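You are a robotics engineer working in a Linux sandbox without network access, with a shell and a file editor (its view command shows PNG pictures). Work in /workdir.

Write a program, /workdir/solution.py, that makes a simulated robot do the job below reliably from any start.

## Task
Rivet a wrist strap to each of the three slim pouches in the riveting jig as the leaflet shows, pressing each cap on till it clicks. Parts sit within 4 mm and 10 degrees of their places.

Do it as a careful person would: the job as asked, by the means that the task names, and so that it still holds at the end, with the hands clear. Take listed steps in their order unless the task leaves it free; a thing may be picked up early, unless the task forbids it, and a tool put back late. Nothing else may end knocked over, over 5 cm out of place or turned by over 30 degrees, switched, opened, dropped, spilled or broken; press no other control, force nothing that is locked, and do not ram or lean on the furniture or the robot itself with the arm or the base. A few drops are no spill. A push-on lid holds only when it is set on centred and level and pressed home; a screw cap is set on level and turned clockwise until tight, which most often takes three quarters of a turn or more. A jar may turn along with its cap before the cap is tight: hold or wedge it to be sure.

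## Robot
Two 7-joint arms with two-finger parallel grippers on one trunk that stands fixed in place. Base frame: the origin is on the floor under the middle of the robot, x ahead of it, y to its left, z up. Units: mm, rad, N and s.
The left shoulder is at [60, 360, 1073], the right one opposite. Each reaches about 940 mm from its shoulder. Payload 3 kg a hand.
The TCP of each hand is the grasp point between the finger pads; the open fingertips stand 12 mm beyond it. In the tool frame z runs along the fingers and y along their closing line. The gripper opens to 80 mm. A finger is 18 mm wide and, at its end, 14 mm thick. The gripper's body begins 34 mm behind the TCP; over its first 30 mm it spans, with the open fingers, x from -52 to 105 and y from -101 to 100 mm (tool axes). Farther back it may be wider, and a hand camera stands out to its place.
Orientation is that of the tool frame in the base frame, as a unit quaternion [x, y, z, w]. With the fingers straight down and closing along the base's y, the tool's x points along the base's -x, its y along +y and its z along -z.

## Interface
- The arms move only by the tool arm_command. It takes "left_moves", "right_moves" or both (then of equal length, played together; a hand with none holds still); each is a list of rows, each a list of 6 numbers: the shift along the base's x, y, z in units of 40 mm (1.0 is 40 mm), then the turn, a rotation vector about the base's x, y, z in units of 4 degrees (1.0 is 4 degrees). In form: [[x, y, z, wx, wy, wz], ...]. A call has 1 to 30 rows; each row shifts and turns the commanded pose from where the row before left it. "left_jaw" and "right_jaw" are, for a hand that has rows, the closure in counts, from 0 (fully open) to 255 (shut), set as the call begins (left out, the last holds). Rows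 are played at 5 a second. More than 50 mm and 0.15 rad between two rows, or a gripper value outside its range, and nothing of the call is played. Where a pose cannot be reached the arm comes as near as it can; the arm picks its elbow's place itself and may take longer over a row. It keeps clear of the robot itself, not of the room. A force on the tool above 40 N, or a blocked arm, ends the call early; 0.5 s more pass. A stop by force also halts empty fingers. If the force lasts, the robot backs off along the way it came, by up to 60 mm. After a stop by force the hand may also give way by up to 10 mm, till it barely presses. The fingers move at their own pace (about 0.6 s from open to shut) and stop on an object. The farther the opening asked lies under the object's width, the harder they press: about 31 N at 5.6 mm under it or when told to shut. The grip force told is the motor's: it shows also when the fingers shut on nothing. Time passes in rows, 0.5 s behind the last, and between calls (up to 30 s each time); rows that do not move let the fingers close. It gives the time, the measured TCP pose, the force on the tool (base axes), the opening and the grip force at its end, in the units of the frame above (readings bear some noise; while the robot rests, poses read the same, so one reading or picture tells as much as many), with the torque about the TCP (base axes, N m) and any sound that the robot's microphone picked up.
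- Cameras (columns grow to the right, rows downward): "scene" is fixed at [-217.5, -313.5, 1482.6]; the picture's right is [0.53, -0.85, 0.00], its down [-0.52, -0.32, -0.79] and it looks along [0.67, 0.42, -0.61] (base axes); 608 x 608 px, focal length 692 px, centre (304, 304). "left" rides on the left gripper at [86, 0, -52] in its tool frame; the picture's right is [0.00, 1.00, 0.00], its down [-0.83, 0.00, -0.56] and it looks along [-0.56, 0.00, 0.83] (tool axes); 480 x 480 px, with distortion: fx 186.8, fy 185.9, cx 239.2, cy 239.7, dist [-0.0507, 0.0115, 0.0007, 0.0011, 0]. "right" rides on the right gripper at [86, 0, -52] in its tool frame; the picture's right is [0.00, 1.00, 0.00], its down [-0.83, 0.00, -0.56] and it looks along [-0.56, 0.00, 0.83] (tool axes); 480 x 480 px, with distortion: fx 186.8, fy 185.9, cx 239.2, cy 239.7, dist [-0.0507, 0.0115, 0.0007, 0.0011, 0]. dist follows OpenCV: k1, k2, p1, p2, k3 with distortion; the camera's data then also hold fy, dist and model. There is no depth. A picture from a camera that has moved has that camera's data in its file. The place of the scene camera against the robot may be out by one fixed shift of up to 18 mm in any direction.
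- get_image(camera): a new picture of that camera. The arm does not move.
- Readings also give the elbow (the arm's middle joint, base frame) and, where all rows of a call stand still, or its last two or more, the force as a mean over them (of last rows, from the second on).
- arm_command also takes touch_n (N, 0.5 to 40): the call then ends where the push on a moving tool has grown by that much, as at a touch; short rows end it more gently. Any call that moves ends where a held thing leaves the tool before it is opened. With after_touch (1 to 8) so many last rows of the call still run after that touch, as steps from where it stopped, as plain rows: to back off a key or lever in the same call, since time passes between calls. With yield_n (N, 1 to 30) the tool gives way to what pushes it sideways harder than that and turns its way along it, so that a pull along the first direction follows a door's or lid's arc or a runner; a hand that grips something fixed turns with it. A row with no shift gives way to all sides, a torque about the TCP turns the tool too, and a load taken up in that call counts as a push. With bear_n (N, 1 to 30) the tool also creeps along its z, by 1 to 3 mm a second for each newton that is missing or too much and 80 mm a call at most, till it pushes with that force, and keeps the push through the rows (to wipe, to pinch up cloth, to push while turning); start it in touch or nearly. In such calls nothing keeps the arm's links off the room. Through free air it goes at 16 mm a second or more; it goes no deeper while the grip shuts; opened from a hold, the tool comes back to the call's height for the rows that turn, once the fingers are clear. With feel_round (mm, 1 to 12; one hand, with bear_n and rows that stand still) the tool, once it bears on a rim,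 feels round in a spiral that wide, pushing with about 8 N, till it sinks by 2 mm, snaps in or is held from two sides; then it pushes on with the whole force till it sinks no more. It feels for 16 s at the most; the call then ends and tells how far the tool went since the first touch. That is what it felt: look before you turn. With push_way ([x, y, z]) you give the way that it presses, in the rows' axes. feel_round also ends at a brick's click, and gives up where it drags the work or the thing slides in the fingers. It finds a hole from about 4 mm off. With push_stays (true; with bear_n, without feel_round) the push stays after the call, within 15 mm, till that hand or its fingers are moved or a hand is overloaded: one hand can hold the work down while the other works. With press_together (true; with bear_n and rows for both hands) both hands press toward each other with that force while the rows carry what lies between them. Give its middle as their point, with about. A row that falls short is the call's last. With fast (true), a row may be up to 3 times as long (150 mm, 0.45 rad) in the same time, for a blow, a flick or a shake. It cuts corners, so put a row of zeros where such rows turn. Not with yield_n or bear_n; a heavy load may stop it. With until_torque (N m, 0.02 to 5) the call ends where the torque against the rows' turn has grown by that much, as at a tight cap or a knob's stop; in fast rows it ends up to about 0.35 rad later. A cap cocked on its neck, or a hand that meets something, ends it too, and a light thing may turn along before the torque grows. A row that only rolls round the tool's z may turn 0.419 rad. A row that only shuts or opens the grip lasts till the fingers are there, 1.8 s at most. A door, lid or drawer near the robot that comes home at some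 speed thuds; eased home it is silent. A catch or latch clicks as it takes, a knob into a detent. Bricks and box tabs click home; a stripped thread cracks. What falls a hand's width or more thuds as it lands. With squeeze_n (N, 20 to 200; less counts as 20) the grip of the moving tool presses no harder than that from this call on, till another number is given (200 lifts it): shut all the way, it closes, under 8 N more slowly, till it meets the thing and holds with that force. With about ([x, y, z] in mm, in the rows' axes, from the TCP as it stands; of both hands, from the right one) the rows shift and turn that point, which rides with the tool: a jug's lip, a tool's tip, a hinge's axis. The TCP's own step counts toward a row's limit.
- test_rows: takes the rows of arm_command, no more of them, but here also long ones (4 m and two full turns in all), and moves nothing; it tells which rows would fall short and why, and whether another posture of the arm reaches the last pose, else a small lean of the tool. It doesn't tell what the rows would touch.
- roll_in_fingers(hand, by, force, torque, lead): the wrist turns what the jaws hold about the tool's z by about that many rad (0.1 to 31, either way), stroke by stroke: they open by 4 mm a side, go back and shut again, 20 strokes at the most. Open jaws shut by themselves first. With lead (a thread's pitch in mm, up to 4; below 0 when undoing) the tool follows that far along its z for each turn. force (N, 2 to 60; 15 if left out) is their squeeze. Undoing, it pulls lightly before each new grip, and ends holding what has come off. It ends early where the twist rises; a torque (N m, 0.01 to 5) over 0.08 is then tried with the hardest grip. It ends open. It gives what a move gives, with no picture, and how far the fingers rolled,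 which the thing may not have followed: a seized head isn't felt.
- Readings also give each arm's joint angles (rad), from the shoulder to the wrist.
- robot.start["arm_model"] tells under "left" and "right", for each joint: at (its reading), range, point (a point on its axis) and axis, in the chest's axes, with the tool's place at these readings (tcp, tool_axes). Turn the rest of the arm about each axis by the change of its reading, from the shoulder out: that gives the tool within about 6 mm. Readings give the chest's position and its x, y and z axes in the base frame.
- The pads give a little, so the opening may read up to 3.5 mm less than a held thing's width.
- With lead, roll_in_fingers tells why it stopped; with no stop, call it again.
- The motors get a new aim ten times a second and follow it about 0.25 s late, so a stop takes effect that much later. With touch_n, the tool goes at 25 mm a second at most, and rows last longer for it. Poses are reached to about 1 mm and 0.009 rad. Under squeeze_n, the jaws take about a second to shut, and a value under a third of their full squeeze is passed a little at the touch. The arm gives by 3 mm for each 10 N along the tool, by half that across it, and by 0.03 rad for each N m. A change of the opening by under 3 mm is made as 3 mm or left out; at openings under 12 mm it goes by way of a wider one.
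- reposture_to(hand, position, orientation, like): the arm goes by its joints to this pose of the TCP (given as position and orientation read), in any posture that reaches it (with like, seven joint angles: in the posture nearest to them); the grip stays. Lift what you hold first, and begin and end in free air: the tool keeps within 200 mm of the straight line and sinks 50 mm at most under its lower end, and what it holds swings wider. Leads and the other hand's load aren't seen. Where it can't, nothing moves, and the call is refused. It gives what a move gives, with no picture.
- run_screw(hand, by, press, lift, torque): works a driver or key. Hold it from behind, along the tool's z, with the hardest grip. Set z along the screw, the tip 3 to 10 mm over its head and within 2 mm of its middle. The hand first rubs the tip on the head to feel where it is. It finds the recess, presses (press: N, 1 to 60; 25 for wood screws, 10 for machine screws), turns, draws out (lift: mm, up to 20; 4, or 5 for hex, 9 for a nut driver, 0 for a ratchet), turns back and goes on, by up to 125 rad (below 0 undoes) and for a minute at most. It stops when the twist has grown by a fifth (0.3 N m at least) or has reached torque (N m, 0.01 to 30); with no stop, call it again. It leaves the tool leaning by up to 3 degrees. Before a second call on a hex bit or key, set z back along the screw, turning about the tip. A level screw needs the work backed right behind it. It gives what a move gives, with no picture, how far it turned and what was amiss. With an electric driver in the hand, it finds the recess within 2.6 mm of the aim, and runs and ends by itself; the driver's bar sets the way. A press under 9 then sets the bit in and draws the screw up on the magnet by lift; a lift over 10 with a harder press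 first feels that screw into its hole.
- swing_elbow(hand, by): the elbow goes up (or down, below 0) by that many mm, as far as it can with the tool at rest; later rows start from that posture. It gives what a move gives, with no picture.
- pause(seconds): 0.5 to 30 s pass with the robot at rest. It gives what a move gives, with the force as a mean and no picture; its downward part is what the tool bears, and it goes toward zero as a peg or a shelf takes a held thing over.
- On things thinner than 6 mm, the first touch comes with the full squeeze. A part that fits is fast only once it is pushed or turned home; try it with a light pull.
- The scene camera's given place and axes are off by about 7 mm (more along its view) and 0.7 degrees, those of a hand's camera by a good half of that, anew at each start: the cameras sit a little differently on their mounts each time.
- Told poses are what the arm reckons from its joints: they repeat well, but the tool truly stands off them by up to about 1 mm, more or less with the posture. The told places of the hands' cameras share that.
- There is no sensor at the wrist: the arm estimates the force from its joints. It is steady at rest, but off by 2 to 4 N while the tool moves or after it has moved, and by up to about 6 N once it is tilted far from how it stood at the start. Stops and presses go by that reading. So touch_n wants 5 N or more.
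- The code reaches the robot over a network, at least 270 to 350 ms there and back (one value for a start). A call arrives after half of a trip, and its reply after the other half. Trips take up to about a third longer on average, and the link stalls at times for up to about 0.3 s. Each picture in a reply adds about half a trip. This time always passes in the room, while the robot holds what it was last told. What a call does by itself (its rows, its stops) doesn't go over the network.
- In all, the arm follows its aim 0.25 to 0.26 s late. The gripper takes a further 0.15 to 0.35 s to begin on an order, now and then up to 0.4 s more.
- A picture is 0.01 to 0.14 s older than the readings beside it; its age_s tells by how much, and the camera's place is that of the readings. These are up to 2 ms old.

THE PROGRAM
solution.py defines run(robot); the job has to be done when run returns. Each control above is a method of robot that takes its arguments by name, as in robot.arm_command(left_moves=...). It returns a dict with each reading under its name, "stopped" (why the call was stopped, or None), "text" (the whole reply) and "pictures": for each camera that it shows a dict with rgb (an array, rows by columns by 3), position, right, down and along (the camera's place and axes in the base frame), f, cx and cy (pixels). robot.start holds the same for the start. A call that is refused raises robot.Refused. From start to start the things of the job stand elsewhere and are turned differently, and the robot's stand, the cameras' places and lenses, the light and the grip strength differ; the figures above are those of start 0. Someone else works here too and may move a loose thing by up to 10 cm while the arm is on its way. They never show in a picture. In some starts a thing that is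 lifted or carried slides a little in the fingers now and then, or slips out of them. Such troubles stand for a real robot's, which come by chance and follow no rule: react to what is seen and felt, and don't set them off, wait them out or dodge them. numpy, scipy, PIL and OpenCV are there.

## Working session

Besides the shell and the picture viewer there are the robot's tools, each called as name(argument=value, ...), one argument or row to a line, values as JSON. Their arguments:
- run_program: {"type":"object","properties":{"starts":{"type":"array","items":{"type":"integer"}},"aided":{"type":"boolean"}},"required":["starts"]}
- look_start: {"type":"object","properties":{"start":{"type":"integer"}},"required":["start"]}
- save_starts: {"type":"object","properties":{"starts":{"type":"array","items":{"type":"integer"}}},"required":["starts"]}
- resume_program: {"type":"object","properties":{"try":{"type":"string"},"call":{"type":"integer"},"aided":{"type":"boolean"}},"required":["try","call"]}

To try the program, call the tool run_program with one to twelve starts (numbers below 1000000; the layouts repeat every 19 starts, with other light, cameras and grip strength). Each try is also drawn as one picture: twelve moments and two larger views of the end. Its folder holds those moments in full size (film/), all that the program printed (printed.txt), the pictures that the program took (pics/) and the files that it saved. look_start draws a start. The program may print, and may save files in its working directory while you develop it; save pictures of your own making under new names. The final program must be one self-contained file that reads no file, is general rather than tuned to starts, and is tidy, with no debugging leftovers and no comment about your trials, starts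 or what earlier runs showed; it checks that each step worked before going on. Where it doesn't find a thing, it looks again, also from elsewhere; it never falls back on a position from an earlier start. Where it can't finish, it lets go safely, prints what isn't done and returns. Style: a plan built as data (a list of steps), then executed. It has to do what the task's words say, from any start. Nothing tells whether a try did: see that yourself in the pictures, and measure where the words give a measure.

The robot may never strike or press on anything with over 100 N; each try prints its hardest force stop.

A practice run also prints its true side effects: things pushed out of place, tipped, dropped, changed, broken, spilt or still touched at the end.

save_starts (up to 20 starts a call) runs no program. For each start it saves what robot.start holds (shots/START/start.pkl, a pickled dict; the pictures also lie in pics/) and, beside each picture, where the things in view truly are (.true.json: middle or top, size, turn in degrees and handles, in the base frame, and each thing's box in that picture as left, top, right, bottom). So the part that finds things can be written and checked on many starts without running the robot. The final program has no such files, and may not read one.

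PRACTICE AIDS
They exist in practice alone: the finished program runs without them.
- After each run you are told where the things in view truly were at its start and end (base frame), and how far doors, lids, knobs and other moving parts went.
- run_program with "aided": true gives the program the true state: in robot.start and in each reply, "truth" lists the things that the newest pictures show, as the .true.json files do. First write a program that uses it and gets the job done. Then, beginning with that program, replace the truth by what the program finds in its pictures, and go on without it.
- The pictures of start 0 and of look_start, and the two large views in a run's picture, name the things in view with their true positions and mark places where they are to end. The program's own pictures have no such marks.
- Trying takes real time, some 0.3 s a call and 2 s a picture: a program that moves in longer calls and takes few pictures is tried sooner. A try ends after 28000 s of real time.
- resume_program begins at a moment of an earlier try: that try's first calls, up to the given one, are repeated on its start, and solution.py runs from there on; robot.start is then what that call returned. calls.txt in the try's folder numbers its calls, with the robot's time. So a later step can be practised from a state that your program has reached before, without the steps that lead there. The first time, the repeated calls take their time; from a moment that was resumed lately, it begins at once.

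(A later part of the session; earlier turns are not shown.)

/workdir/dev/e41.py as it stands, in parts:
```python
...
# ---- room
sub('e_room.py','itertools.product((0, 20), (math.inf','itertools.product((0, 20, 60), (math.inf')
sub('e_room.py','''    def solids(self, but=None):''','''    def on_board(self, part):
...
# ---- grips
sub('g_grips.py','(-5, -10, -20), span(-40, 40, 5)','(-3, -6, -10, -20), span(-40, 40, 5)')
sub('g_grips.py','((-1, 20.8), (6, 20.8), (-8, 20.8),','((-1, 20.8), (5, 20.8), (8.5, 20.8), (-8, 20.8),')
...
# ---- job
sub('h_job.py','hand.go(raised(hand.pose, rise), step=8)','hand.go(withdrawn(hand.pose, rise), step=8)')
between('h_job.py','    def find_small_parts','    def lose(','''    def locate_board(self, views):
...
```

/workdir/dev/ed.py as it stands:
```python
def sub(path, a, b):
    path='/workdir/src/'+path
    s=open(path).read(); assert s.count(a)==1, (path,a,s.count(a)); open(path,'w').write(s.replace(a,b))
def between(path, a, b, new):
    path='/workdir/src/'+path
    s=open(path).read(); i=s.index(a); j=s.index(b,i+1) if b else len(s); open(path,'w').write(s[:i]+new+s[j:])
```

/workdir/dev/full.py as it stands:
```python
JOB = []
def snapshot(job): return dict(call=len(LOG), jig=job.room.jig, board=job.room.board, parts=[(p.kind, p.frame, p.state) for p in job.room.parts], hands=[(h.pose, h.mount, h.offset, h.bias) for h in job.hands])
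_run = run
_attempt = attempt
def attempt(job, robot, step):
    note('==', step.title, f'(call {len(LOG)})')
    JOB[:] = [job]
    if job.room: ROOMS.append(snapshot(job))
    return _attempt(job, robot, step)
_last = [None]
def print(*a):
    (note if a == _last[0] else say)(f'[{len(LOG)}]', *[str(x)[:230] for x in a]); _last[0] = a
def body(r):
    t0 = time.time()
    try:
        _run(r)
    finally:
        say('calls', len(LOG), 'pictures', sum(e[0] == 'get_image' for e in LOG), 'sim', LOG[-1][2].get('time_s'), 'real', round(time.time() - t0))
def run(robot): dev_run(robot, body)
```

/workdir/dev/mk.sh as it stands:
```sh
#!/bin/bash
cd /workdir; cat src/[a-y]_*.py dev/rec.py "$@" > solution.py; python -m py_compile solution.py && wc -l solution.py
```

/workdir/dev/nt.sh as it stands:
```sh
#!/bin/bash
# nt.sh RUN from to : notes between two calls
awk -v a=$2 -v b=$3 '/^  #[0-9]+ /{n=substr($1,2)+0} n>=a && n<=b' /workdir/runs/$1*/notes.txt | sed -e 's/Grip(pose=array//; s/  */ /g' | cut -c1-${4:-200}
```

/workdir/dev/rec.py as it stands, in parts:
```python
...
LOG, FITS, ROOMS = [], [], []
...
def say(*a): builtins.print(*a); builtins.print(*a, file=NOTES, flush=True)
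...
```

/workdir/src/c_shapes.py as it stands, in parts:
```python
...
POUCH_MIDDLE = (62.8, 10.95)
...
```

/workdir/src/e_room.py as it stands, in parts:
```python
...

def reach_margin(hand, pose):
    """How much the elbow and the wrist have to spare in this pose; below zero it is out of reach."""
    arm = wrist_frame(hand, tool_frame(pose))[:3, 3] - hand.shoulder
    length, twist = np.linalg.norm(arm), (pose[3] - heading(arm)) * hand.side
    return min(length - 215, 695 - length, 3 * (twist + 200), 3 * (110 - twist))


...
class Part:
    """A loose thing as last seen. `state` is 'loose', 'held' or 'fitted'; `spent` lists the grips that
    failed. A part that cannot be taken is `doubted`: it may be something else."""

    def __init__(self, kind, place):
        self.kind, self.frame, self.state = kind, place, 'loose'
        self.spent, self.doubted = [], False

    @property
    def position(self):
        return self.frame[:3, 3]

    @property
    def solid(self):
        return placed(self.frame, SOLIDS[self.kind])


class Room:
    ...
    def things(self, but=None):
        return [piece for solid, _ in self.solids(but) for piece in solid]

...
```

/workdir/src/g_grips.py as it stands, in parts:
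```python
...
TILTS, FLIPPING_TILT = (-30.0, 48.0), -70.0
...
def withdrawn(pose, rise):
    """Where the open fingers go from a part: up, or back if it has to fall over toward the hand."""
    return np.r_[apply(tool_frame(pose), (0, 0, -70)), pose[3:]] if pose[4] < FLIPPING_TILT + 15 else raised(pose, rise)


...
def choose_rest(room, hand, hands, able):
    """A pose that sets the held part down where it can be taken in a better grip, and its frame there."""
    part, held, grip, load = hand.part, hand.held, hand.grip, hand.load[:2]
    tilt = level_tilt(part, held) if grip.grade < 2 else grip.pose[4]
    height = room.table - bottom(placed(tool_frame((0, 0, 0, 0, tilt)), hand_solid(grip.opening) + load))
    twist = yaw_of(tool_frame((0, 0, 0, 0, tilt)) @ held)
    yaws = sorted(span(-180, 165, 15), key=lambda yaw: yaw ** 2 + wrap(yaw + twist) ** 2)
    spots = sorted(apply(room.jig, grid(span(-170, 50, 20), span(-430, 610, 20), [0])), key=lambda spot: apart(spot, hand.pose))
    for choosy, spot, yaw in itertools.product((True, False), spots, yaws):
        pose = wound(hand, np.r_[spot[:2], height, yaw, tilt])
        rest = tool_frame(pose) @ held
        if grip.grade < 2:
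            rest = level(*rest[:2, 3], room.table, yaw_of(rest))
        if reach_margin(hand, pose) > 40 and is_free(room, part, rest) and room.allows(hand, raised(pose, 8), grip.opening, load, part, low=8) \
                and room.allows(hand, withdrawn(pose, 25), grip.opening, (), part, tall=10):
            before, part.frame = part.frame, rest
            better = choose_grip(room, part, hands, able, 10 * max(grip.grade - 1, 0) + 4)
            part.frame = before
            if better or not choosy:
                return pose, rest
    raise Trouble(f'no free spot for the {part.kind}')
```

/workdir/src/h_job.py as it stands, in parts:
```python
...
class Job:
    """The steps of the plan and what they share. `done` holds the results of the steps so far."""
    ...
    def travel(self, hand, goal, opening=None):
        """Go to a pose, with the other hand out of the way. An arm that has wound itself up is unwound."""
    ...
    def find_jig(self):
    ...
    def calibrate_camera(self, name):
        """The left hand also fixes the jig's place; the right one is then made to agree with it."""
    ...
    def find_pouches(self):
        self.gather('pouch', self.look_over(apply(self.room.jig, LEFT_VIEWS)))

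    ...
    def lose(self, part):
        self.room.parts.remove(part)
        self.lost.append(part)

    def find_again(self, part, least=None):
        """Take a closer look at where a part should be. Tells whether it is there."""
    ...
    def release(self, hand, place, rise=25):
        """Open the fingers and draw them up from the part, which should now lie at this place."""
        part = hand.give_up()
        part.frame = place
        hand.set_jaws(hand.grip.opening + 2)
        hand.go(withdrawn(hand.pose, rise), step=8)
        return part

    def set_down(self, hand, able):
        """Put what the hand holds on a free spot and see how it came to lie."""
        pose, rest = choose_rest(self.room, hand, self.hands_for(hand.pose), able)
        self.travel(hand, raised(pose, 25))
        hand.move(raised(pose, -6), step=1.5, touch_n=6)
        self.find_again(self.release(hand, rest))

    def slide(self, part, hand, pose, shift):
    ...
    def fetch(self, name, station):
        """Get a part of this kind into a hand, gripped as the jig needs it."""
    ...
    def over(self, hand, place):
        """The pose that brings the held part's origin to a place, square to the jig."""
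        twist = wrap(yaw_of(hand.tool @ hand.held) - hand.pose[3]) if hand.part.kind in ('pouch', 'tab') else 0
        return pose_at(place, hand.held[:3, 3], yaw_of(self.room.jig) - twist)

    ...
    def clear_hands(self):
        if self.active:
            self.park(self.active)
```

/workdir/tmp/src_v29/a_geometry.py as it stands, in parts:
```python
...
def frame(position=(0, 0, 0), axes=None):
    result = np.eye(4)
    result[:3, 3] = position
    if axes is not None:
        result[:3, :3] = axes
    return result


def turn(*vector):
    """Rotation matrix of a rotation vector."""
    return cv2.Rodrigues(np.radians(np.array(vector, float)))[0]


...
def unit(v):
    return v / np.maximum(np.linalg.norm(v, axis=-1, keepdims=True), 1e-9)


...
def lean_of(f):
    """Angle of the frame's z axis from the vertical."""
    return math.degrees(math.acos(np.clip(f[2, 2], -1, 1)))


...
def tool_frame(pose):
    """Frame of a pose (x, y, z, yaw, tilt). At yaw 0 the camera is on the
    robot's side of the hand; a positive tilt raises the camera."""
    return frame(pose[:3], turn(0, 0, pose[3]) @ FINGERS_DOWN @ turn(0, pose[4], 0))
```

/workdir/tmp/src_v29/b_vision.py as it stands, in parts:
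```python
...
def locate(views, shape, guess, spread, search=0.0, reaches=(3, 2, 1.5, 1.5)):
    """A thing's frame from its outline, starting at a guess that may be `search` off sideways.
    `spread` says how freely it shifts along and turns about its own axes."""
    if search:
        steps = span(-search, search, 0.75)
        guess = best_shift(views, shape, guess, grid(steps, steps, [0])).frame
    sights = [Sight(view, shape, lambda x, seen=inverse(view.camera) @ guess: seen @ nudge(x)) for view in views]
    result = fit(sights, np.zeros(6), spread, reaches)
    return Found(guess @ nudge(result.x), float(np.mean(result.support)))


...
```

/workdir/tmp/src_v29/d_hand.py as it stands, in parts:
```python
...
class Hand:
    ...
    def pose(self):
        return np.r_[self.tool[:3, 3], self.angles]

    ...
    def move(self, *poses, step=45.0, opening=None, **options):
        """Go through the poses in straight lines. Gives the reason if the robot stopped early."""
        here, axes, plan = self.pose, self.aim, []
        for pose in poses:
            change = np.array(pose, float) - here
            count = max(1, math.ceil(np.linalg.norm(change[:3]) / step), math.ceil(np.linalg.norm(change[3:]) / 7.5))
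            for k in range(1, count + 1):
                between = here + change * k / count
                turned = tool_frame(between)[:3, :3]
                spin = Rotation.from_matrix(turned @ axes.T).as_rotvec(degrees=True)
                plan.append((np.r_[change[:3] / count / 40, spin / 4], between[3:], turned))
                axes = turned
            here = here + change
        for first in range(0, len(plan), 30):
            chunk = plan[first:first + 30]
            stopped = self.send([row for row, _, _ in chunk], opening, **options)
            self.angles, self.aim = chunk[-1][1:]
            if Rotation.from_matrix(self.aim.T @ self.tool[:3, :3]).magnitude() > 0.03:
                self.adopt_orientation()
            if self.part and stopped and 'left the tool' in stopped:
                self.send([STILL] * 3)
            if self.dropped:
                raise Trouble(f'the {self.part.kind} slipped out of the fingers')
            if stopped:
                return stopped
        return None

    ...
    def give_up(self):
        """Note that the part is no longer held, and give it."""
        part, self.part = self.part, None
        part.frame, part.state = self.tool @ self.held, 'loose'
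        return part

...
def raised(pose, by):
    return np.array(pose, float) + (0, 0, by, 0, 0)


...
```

```bash
cd /workdir; cat dev/ed.py; cat > tmp/e1.py <<'E'
import sys; sys.path.insert(0,'/workdir/dev')
from ed import *
sub('e_room', """    return min(length - 215, 695 - length, 3 * (twist + 200), 3 * (110 - twist))""",
"""    outward = -pose[4] * math.cos(math.radians(twist))
    return min(length - 215, 695 - length, 3 * (twist + 200), 3 * (110 - twist), 8 * (38 - outward))""")
sub('d_hand', """                turned = tool_frame(between)[:3, :3]
                spin = Rotation.from_matrix(turned @ axes.T).as_rotvec(degrees=True)
                plan.append((np.r_[change[:3] / count / 40, spin / 4], between[3:], turned))
                axes = turned
""", """                spin = Rotation.from_matrix(tool_frame(between)[:3, :3] @ axes.T).as_rotvec(degrees=True)
                spin = unit(spin) * min(np.linalg.norm(spin), 8.4)
                axes = turn(*spin) @ axes
                plan.append((np.r_[change[:3] / count / 40, spin / 4], between[3:], axes))
""")
sub('g_grips', """        rest = tool_frame(pose) @ held
""", """        if any(np.abs(pose - tried).max() < 40 for _, tried in part.spent):
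            continue
        rest = tool_frame(pose) @ held
""")
sub('h_job', """        self.travel(hand, raised(pose, 25))
        hand.move(raised(pose, -6), step=1.5, touch_n=6)
""", """        hand.part.spent.append((hand, pose))
        self.travel(hand, raised(pose, 25))
        hand.move(raised(pose, -6), step=1.5, touch_n=6)
""")
sub('d_hand', """        part.frame, part.state = self.tool @ self.held, 'loose'
""", """        part.frame, part.state, part.spent = self.tool @ self.held, 'loose', []
""")
sub('e_room', "`spent` lists the grips that\n    failed.", "`spent` lists the poses in which\n    taking it or setting it down failed.")
E
python tmp/e1.py; cat > dev/flip.py <<'E'
# development only: takes an upright pouch for an inverted one, so that it is flipped there and back
def body(r):
    job = Job(r); JOB[:] = [job]
    job.find_jig(); job.calibrate_camera('left'); job.find_pouches()
    show = lambda: [(t['centre'], t['yaw'], t['tilt']) for t in r.things('pouch')]
    loose, set_down = Job.loose, Job.set_down
    def traced(self, hand, able):
        grade = hand.grip.grade
        set_down(self, hand, able); say(f'[{len(LOG)}] set down', grade, [t[2] for t in show()])
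    Job.set_down = traced
    pouches = [p for p in job.room.parts if p.kind == 'pouch']
    for p in pouches[:2]:
        others = [q for q in job.room.parts if q is not p]
        Job.loose = lambda self, name, station, doubted=False: [q for q in loose(self, name, station, doubted) if q not in others]
        c = np.array([*POUCH_MIDDLE, 11.0])
        p.frame = p.frame @ frame(c, turn(180, 0, 0)) @ frame(-c)
        hand = None
        for _ in range(3):
            ROOMS.append(snapshot(job))
            try:
                hand = job.fetch('pouch', 2); break
            except Trouble as t:
                say(f'[{len(LOG)}] trouble', t)
        say(f'[{len(LOG)}] fetched', bool(hand), 'known', [(p.state, round(lean_of(p.frame)), p.doubted) for p in job.room.parts], [t[2] for t in show()])
        if hand: set_down(job, hand, job.hands)
    job.clear_hands()
E
rm dev/tumble.py; dev/mk.sh dev/full.py dev/flip.py
```

```text
def sub(path, a, b):
    path='/workdir/src/'+path
    s=open(path).read(); assert s.count(a)==1, (path,a,s.count(a)); open(path,'w').write(s.replace(a,b))
def between(path, a, b, new):
    path='/workdir/src/'+path
    s=open(path).read(); i=s.index(a); j=s.index(b,i+1) if b else len(s); open(path,'w').write(s[:i]+new+s[j:])
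2091 solution.pyTraceback (most recent call last):
  File "/workdir/tmp/e1.py", line 3, in <module>
    sub('e_room', """    return min(length - 215, 695 - length, 3 * (twist + 200), 3 * (110 - twist))""",
    ~~~^^^^^^^^^^^^^^^^^^^^^^^^^^^^^^^^^^^^^^^^^^^^^^^^^^^^^^^^^^^^^^^^^^^^^^^^^^^^^^^^^^^^^^^^^^^^^^^^^^
    """    outward = -pose[4] * math.cos(math.radians(twist))
    ^^^^^^^^^^^^^^^^^^^^^^^^^^^^^^^^^^^^^^^^^^^^^^^^^^^^^^^^^
        return min(length - 215, 695 - length, 3 * (twist + 200), 3 * (110 - twist), 8 * (38 - outward))""")
        ^^^^^^^^^^^^^^^^^^^^^^^^^^^^^^^^^^^^^^^^^^^^^^^^^^^^^^^^^^^^^^^^^^^^^^^^^^^^^^^^^^^^^^^^^^^^^^^^^^^^
  File "/workdir/dev/ed.py", line 3, in sub
    s=open(path).read(); assert s.count(a)==1, (path,a,s.count(a)); open(path,'w').write(s.replace(a,b))
      ~~~~^^^^^^
FileNotFoundError: [Errno 2] No such file or directory: '/workdir/src/e_room'
```

```bash
cd /workdir; sed -i "s/sub('\([a-z_]*\)',/sub('\1.py',/" tmp/e1.py; python - <<'E'
s=open('/workdir/tmp/e1.py').read()
s=s.replace('''    outward = -pose[4] * math.cos(math.radians(twist))
''','''    sideways = 3 * (abs(twist) - 55) if pose[4] < -50 else math.inf
''').replace('8 * (38 - outward)','sideways')
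open('/workdir/tmp/e1.py','w').write(s)
E
python tmp/e1.py; python - <<'E'
import sys; sys.path.insert(0,'/workdir/dev')
from ed import *
sub('e_room.py','''have to spare in this pose; below zero it is out of reach."""''','''have to spare in this pose; below zero it is out of reach.
    Nearly level fingers cannot point away from the shoulder."""''')
E
dev/mk.sh dev/full.py dev/flip.py
```

```text
2096 solution.py
```

run_program(
  starts=[6,7,8,9,10,11],
  aided=true,
)

```text
start 6: the program ran to its end; ended at 351 s after 158 calls; force stops 0; side effects: none; picture: runs/031_start6/film.png
truly, at the start (base frame, mm): rivet post middle [709.0, -77.0, 747.0], turned 76.0 degrees; slim pouch middle [453.0, 379.0, 751.0], turned -167.0 degrees; short strap tab middle [484.0, -90.0, 763.0], turned -180.0 degrees; rivet post middle [506.0, -267.0, 747.0], turned 166.0 degrees; slim pouch middle [447.0, 494.0, 751.0], turned -170.0 degrees; short strap tab middle [484.0, -140.0, 763.0], turned -180.0 degrees; rivet post middle [550.0, -261.0, 747.0], turned 176.0 degrees; slim pouch middle [435.0, 617.0, 751.0], turned -27.0 degrees; short strap tab middle [484.0, -190.0, 763.0], turned -180.0 degrees; rivet cap middle [602.0, -90.0, 763.0], turned -90.0 degrees; rivet cap middle [602.0, -140.0, 763.0], turned -90.0 degrees; rivet cap middle [602.0, -190.0, 763.0], turned -90.0 degrees; strap leaflet middle [684.0, 165.0, 888.0], turned -90.0 degrees; riveting jig middle [515.0, 165.0, 754.0], turned -90.0 degrees; rivet board middle [540.0, -140.0, 751.0], turned -90.0 degrees; short wrist strap middle [394.0, -190.0, 751.0]
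truly, at the end (base frame, mm): rivet post middle [709.0, -77.0, 747.0], turned 76.0 degrees; short strap tab middle [484.0, -90.0, 763.0], turned -180.0 degrees; rivet post middle [506.0, -267.0, 747.0], turned 166.0 degrees; slim pouch middle [573.0, 538.0, 751.0], turned -151.0 degrees; short strap tab middle [484.0, -140.0, 763.0], turned -180.0 degrees; rivet post middle [550.0, -261.0, 747.0], turned 176.0 degrees; slim pouch middle [394.0, 596.0, 751.0], turned -179.0 degrees; short strap tab middle [484.0, -190.0, 763.0], turned -180.0 degrees; rivet cap middle [602.0, -90.0, 763.0], turned -90.0 degrees; rivet cap middle [602.0, -140.0, 763.0], turned -90.0 degrees; rivet cap middle [602.0, -190.0, 763.0], turned -90.0 degrees
[45] set down 1 [0, 180, 0]
[73] set down 1 [0, 0, 0]
[90] fetched True known [('loose', 0, False), ('loose', 0, False), ('held', 0, False)] [0, 0, 0]
[115] set down 1 [0, 0, 180]
[120] trouble no clear way for the left arm
[131] set down 1 [0, 0, 0]
[150] fetched True known [('loose', 0, False), ('loose', 0, False), ('held', 0, False)] [0, 0, 1]

start 7: the program ran to its end; ended at 228 s after 111 calls; force stops 0; side effects: none; picture: runs/031_start7/film.png
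truly, at the start (base frame, mm): rivet post middle [592.0, -141.0, 747.0], turned 173.0 degrees; slim pouch middle [504.0, 277.0, 751.0], turned -175.0 degrees; short strap tab middle [491.0, -219.0, 763.0], turned 178.0 degrees; rivet post middle [533.0, -121.0, 747.0], turned 120.0 degrees; slim pouch middle [427.0, 499.0, 751.0], turned 111.0 degrees; short strap tab middle [489.0, -269.0, 763.0], turned 178.0 degrees; rivet post middle [572.0, -245.0, 756.0], turned -145.0 degrees; slim pouch middle [640.0, 518.0, 751.0], turned 151.0 degrees; short strap tab middle [487.0, -319.0, 763.0], turned 178.0 degrees; rivet cap middle [609.0, -223.0, 763.0], turned -92.0 degrees; rivet cap middle [607.0, -273.0, 763.0], turned -92.0 degrees; rivet cap middle [606.0, -323.0, 763.0], turned -92.0 degrees; strap leaflet middle [685.0, 65.0, 888.0], turned -90.0 degrees; riveting jig middle [515.0, 65.0, 754.0], turned -90.0 degrees; rivet board middle [545.0, -271.0, 751.0], turned -92.0 degrees; short wrist strap middle [398.0, -316.0, 751.0]
truly, at the end (base frame, mm): rivet post middle [592.0, -141.0, 747.0], turned 173.0 degrees; slim pouch middle [504.0, 277.0, 751.0], turned -175.0 degrees; short strap tab middle [491.0, -219.0, 763.0], turned 178.0 degrees; rivet post middle [533.0, -121.0, 747.0], turned 120.0 degrees; slim pouch middle [473.0, 455.0, 751.0], turned 180.0 degrees; short strap tab middle [489.0, -269.0, 763.0], turned 178.0 degrees; rivet post middle [572.0, -245.0, 756.0], turned -145.0 degrees; slim pouch middle [640.0, 518.0, 751.0], turned 151.0 degrees; short strap tab middle [487.0, -319.0, 763.0], turned 178.0 degrees; rivet cap middle [609.0, -223.0, 763.0], turned -92.0 degrees; rivet cap middle [607.0, -273.0, 763.0], turned -92.0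 degrees; rivet cap middle [606.0, -323.0, 763.0], turned -92.0 degrees; short wrist strap middle [398.0, -316.0, 751.0]; short wrist strap middle [400.0, -266.0, 751.0]; short wrist strap middle [401.0, -216.0, 751.0]; rivet board middle [545.0, -271.0, 751.0], turned -92.0 degrees
[43] set down 1 [0, 180, 0]
[48] fetched True known [('held', 0, False), ('loose', 0, False), ('loose', 0, False)] [0, 180, 0]
[84] set down 1 [0, 0, 0]
[103] fetched True known [('loose', 180, False), ('loose', 0, False), ('held', 0, False)] [0, 0, 0]

start 8: the program ran to its end; ended at 200 s after 93 calls; force stops 0; side effects: none; picture: runs/031_start8/film.png
truly, at the start (base frame, mm): rivet post middle [442.0, -13.0, 747.0], turned 3.0 degrees; slim pouch middle [484.0, 379.0, 751.0], turned -180.0 degrees; short strap tab middle [398.0, -93.0, 763.0], turned -177.0 degrees; rivet post middle [474.0, -282.0, 747.0], turned 48.0 degrees; slim pouch middle [497.0, 509.0, 751.0], turned 33.0 degrees; short strap tab middle [401.0, -143.0, 763.0], turned -177.0 degrees; rivet post middle [584.0, -129.0, 747.0], turned -141.0 degrees; slim pouch middle [476.0, 663.0, 751.0], turned -161.0 degrees; short strap tab middle [403.0, -193.0, 763.0], turned -177.0 degrees; rivet cap middle [517.0, -88.0, 763.0], turned -87.0 degrees; rivet cap middle [519.0, -138.0, 763.0], turned -87.0 degrees; rivet cap middle [521.0, -188.0, 763.0], turned -87.0 degrees; strap leaflet middle [634.0, 165.0, 888.0], turned -90.0 degrees; rivet board middle [457.0, -140.0, 751.0], turned -87.0 degrees; riveting jig middle [465.0, 165.0, 754.0], turned -90.0 degrees; short wrist strap middle [314.0, -197.0, 751.0]
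truly, at the end (base frame, mm): slim pouch middle [484.0, 379.0, 751.0], turned -180.0 degrees; rivet post middle [474.0, -282.0, 747.0], turned 48.0 degrees; slim pouch middle [483.0, 517.0, 751.0], turned 179.0 degrees; short strap tab middle [401.0, -143.0, 763.0], turned -177.0 degrees; rivet post middle [584.0, -129.0, 747.0], turned -141.0 degrees; slim pouch middle [484.0, 657.0, 751.0], turned 179.0 degrees; short strap tab middle [403.0, -193.0, 763.0], turned -177.0 degrees; rivet cap middle [517.0, -88.0, 763.0], turned -87.0 degrees; rivet cap middle [519.0, -138.0, 763.0], turned -87.0 degrees; rivet cap middle [521.0, -188.0, 763.0], turned -87.0 degrees; short wrist strap middle [314.0, -197.0, 751.0]
[41] set down 2 [0, 0, 0]
[46] fetched True known [('held', 0, False), ('loose', 0, False), ('loose', 0, False)] [0, 0, 0]
[67] set down 2 [0, 0, 0]
[80] set down 1 [0, 0, 0]
[85] fetched True known [('loose', 0, False), ('held', 0, False), ('loose', 0, False)] [0, 0, 0]

start 9: the program ran to its end; ended at 267 s after 124 calls; force stops 0; side effects: none; picture: runs/031_start9/film.png
truly, at the start (base frame, mm): rivet post middle [446.0, 125.0, 747.0], turned 178.0 degrees; slim pouch middle [623.0, 353.0, 751.0], turned -169.0 degrees; short strap tab middle [507.0, -112.0, 763.0], turned 174.0 degrees; rivet post middle [693.0, -265.0, 747.0], turned 60.0 degrees; slim pouch middle [717.0, 494.0, 751.0], turned 102.0 degrees; short strap tab middle [502.0, -161.0, 763.0], turned 174.0 degrees; slim pouch middle [528.0, 519.0, 751.0], turned -109.0 degrees; short strap tab middle [497.0, -211.0, 763.0], turned 174.0 degrees; rivet cap middle [625.0, -123.0, 763.0], turned -96.0 degrees; rivet cap middle [620.0, -173.0, 763.0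], turned -96.0 degrees; rivet cap middle [615.0, -223.0, 763.0], turned -96.0 degrees; strap leaflet middle [784.0, 115.0, 888.0], turned -90.0 degrees; riveting jig middle [615.0, 115.0, 754.0], turned -90.0 degrees; rivet board middle [558.0, -167.0, 751.0], turned -96.0 degrees; short wrist strap middle [408.0, -202.0, 749.0]; short wrist strap middle [413.0, -153.0, 750.0]
truly, at the end (base frame, mm): rivet post middle [446.0, 125.0, 747.0], turned 178.0 degrees; slim pouch middle [623.0, 353.0, 751.0], turned -169.0 degrees; short strap tab middle [507.0, -112.0, 763.0], turned 174.0 degrees; slim pouch middle [673.0, 507.0, 751.0], turned 179.0 degrees; short strap tab middle [502.0, -161.0, 763.0], turned 174.0 degrees; slim pouch middle [553.0, 605.0, 751.0], turned 180.0 degrees; short strap tab middle [497.0, -211.0, 763.0], turned 174.0 degrees; rivet cap middle [625.0, -123.0, 763.0], turned -96.0 degrees; rivet cap middle [620.0, -173.0, 763.0], turned -96.0 degrees; rivet cap middle [615.0, -223.0, 763.0], turned -96.0 degrees; short wrist strap middle [408.0, -202.0, 749.0]
[43] set down 1 [0, 0, 180]
[71] set down 1 [0, 0, 0]
[88] fetched True known [('loose', 0, False), ('loose', 0, False), ('held', 0, False)] [0, 0, 0]
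[110] set down 2 [0, 0, 0]
[116] fetched True known [('held', 0, False), ('loose', 0, False), ('loose', 0, False)] [0, 0, 0]

start 10: the program ran to its end; ended at 267 s after 125 calls; force stops 0; side effects: none; picture: runs/031_start10/film.png
truly, at the start (base frame, mm): rivet post middle [417.0, -228.0, 747.0], turned 27.0 degrees; slim pouch middle [489.0, 389.0, 751.0], turned -4.0 degrees; short strap tab middle [571.0, -119.0, 763.0], turned 168.0 degrees; rivet post middle [550.0, -16.0, 747.0], turned 148.0 degrees; slim pouch middle [477.0, 511.0, 751.0], turned -167.0 degrees; short strap tab middle [560.0, -168.0, 763.0], turned 168.0 degrees; rivet post middle [712.0, -163.0, 756.0], turned -92.0 degrees; slim pouch middle [679.0, 549.0, 751.0], turned 69.0 degrees; short strap tab middle [549.0, -217.0, 763.0], turned 168.0 degrees; rivet cap middle [686.0, -144.0, 763.0], turned -102.0 degrees; rivet cap middle [676.0, -193.0, 763.0], turned -102.0 degrees; rivet cap middle [665.0, -242.0, 763.0], turned -102.0 degrees; riveting jig middle [565.0, 165.0, 754.0], turned -90.0 degrees; strap leaflet middle [734.0, 165.0, 888.0], turned -90.0 degrees; rivet board middle [615.0, -180.0, 751.0], turned -102.0 degrees; short wrist strap middle [462.0, -198.0, 751.0]
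truly, at the end (base frame, mm): rivet post middle [417.0, -228.0, 747.0], turned 27.0 degrees; slim pouch middle [489.0, 389.0, 751.0], turned -4.0 degrees; short strap tab middle [571.0, -119.0, 763.0], turned 168.0 degrees; rivet post middle [550.0, -16.0, 747.0], turned 148.0 degrees; slim pouch middle [521.0, 556.0, 751.0], turned -180.0 degrees; short strap tab middle [560.0, -168.0, 763.0], turned 168.0 degrees; slim pouch middle [622.0, 676.0, 751.0], turned 179.0 degrees; short strap tab middle [549.0, -217.0, 763.0], turned 168.0 degrees; rivet cap middle [686.0, -144.0, 763.0], turned -102.0 degrees; rivet cap middle [676.0, -193.0, 763.0], turned -102.0 degrees; rivet cap middle [665.0, -242.0, 763.0], turned -102.0 degrees
[44] set down 1 [0, 180, 0]
[72] set down 1 [0, 0, 0]
[77] fetched True known [('loose', 0, False), ('loose', 0, False), ('held', 0, False)] [0, 0, 0]
[99] set down 2 [0, 0, 0]
[112] set down 1 [0, 0, 0]
[117] fetched True known [('held', 0, False), ('loose', 0, False), ('loose', 0, False)] [0, 0, 0]

start 11: the program ran to its end; ended at 184 s after 82 calls; force stops 0; side effects: none; picture: runs/031_start11/film.png
truly, at the start (base frame, mm): rivet post middle [453.0, -121.0, 756.0], turned 152.0 degrees; slim pouch middle [481.0, 342.0, 751.0], turned -167.0 degrees; short strap tab middle [362.0, -158.0, 763.0], turned -174.0 degrees; rivet post middle [530.0, -150.0, 744.0], turned 115.0 degrees; slim pouch middle [641.0, 444.0, 751.0], turned -174.0 degrees; short strap tab middle [367.0, -208.0, 763.0], turned -174.0 degrees; rivet post middle [582.0, -78.0, 747.0], turned -61.0 degrees; slim pouch middle [577.0, 576.0, 751.0], turned 52.0 degrees; short strap tab middle [372.0, -257.0, 763.0], turned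 -174.0 degrees; rivet cap middle [480.0, -146.0, 763.0], turned -84.0 degrees; rivet cap middle [485.0, -196.0, 763.0], turned -84.0 degrees; rivet cap middle [490.0, -246.0, 763.0], turned -84.0 degrees; strap leaflet middle [684.0, 115.0, 888.0], turned -90.0 degrees; riveting jig middle [515.0, 115.0, 754.0], turned -90.0 degrees; rivet board middle [423.0, -202.0, 751.0], turned -84.0 degrees; short wrist strap middle [285.0, -266.0, 744.0]
truly, at the end (base frame, mm): rivet post middle [453.0, -121.0, 756.0], turned 152.0 degrees; slim pouch middle [473.0, 368.0, 751.0], turned -166.0 degrees; short strap tab middle [362.0, -158.0, 763.0], turned -174.0 degrees; rivet post middle [530.0, -150.0, 744.0], turned 115.0 degrees; slim pouch middle [641.0, 444.0, 751.0], turned -174.0 degrees; short strap tab middle [367.0, -208.0, 763.0], turned -174.0 degrees; rivet post middle [582.0, -78.0, 747.0], turned -61.0 degrees; slim pouch middle [574.0, 585.0, 751.0], turned -180.0 degrees; short strap tab middle [372.0, -257.0, 763.0], turned -174.0 degrees; rivet cap middle [480.0, -146.0, 763.0], turned -84.0 degrees; rivet cap middle [485.0, -196.0, 763.0], turned -84.0 degrees; rivet cap middle [490.0, -246.0, 763.0], turned -84.0 degrees; short wrist strap middle [285.0, -266.0, 744.0]; short wrist strap middle [280.0, -216.0, 744.0]; rivet board middle [423.0, -202.0, 751.0], turned -84.0 degrees
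[42] set down 2 [0, 0, 0]
[47] fetched True known [('held', 0, False), ('loose', 0, False), ('loose', 0, False)] [0, 0, 0]
[69] set down 2 [0, 0, 0]
[74] fetched True known [('loose', 0, False), ('held', 0, False), ('loose', 0, False)] [0, 0, 0]
```

```bash
cd /workdir; dev/nt.sh 031_start6 100 132 170 | grep -v ' fit'; dev/mk.sh dev/full.py dev/inject.py
```

```text
 #100 t=210.9 l [394.1, 636.0, 757.3] F [0.1, 0.0, 0.8] w 68.4 {'touch_n': 8} 
 #101 t=213.4 l [394.1, 636.0, 757.5] F [0.0, 0.0, 0.5] w 45.8 {'left_jaw': 128} 
 #102 t=214.7 l [394.5, 636.4, 796.9] F [0.3, 0.9, -1.1] w 45.8 
 #103 t=216.1 l [394.2, 636.4, 816.9] F [-0.3, 1.0, -0.6] w 45.8 
 #104 t=223.0 l [388.4, 636.3, 891.6] F [0.9, 1.4, -0.8] w 45.8 
 #105 t=225.0 l [386.6, 637.1, 907.3] F [2.6, -2.3, -1.1] w 45.8 
 #106 t=226.3 l [386.7, 634.2, 885.9] F [2.9, -1.5, 1.1] w 45.8 
 #107 t=227.3 l [387.3, 634.5, 872.6] F [3.1, -1.2, 1.4] w 45.8 
 #108 t=232.3 l [387.1, 635.4, 848.0] F [3.5, -2.0, 0.9] w 45.8 {'touch_n': 6} stopped in row 20 (left hand): the force on the tool changed by as much as was asked; the c
 #109 t=234.0 l [387.1, 635.3, 848.0] F [3.3, -1.9, 0.6] w 69.8 {'left_jaw': 32} 
 #110 t=236.7 l [387.4, 700.0, 872.2] F [2.6, -1.8, 0.9] w 69.8 
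 #111 t=240.9 l [403.1, 658.0, 837.3] F [-0.4, 0.2, 0.2] w 29.8 {'left_jaw': 159} 
 #113 t=244.8 l [387.4, 672.7, 836.8] F [0.4, -2.6, -0.3] w 29.8 {'left_jaw': 159} 
examined pouch [387.15 656.94 739.93] -> [395.65 698.8 762.1 ] -90 179 0.5118471738207968
[115] set down 1 [0, 0, 180]
grip pouch [395.65 698.8 762.1 ] left ([385.27, 590.66, 758.97, -89.78, 45. ]), opening=68, width=46.5, grade=1)
 #115 t=252.5 l [384.9, 590.3, 794.9] F [1.4, 1.4, 1.5] w 67.8 {'left_jaw': 38} 
 #117 t=255.8 l [384.6, 590.3, 758.3] F [-0.4, 1.2, 2.1] w 67.8 {'touch_n': 8} 
 #118 t=258.4 l [384.5, 590.3, 758.5] F [-0.3, 1.2, 2.1] w 46.0 {'left_jaw': 128} 
 #119 t=259.7 l [384.7, 590.7, 798.1] F [0.7, 2.0, -1.0] w 46.0 
[120] trouble no clear way for the left arm
 #120 t=261.4 l [385.4, 590.5, 818.4] F [0.7, 1.1, -0.2] w 46.0 
 #121 t=265.5 l [386.7, 595.6, 906.8] F [2.9, -3.0, 0.0] w 45.8 
 #122 t=266.6 l [385.9, 594.6, 886.3] F [2.2, -2.6, 0.0] w 45.8 
 #123 t=267.6 l [387.0, 594.6, 871.7] F [2.8, -1.6, 0.9] w 45.8 
 #124 t=272.3 l [387.2, 594.9, 847.8] F [3.4, -1.8, 1.3] w 45.8 {'touch_n': 6} stopped in row 19 (left hand): the force on the tool changed by as much as was asked; the c
 #125 t=274.1 l [387.1, 594.9, 848.0] F [3.1, -1.8, 1.0] w 70.0 {'left_jaw': 32} 
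 #126 t=276.8 l [387.2, 660.2, 872.1] F [4.2, -2.3, -0.5] w 70.0 
 #127 t=281.1 l [402.9, 615.2, 838.7] F [-0.6, -0.6, 0.4] w 29.8 {'left_jaw': 159} 
 #129 t=284.9 l [387.3, 632.4, 837.2] F [-0.5, -0.3, 1.1] w 29.8 {'left_jaw': 159} 
examined pouch [386.62 616.06 739.93] -> [397. 547.04 740.8 ] 86 1 0.38676560207750127
[131] set down 1 [0, 0, 0]
 #131 t=289.9 l [329.1, 560.5, 1000.3] F [0.0, -1.2, 0.4] w 29.8 
 #132 t=295.5 l [329.2, 560.1, 1000.2] F [0.0, -2.2, 0.4] w 29.8 {'hand': 'left', 'like': [-0.64, -0.6, 0.0, 2.8, 0.0, 0.9, -0.64], 'position': [329.1, 560.5, 1000.3], 'o
2102 solution.py
```

```bash
cd /workdir; python - <<'E'
import sys; sys.path.insert(0,'/workdir/dev')
from ed import *
sub('e_room.py','''def reach_margin(hand, pose):''','''def is_flipping(pose):
    """Whether the fingers are nearly level, as for tipping a pouch over."""
    return pose[4] < -50


def reach_margin(hand, pose):''')
sub('e_room.py','if pose[4] < -50 else math.inf','if is_flipping(pose) else math.inf')
sub('g_grips.py','if pose[4] < FLIPPING_TILT + 15 else','if is_flipping(pose) else')
sub('h_job.py','''        self.find_again(self.release(hand, rest))
''','''        part = self.release(hand, rest)
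        if is_flipping(pose):
            self.lose(part)
        else:
            self.find_again(part)
''')
sub('h_job.py','''on a free spot and see how it came to lie."""''','''on a free spot and see how it came to lie. What falls over is looked for anew."""''')
E
dev/mk.sh dev/full.py dev/inject.py
```

```text
2111 solution.py
```

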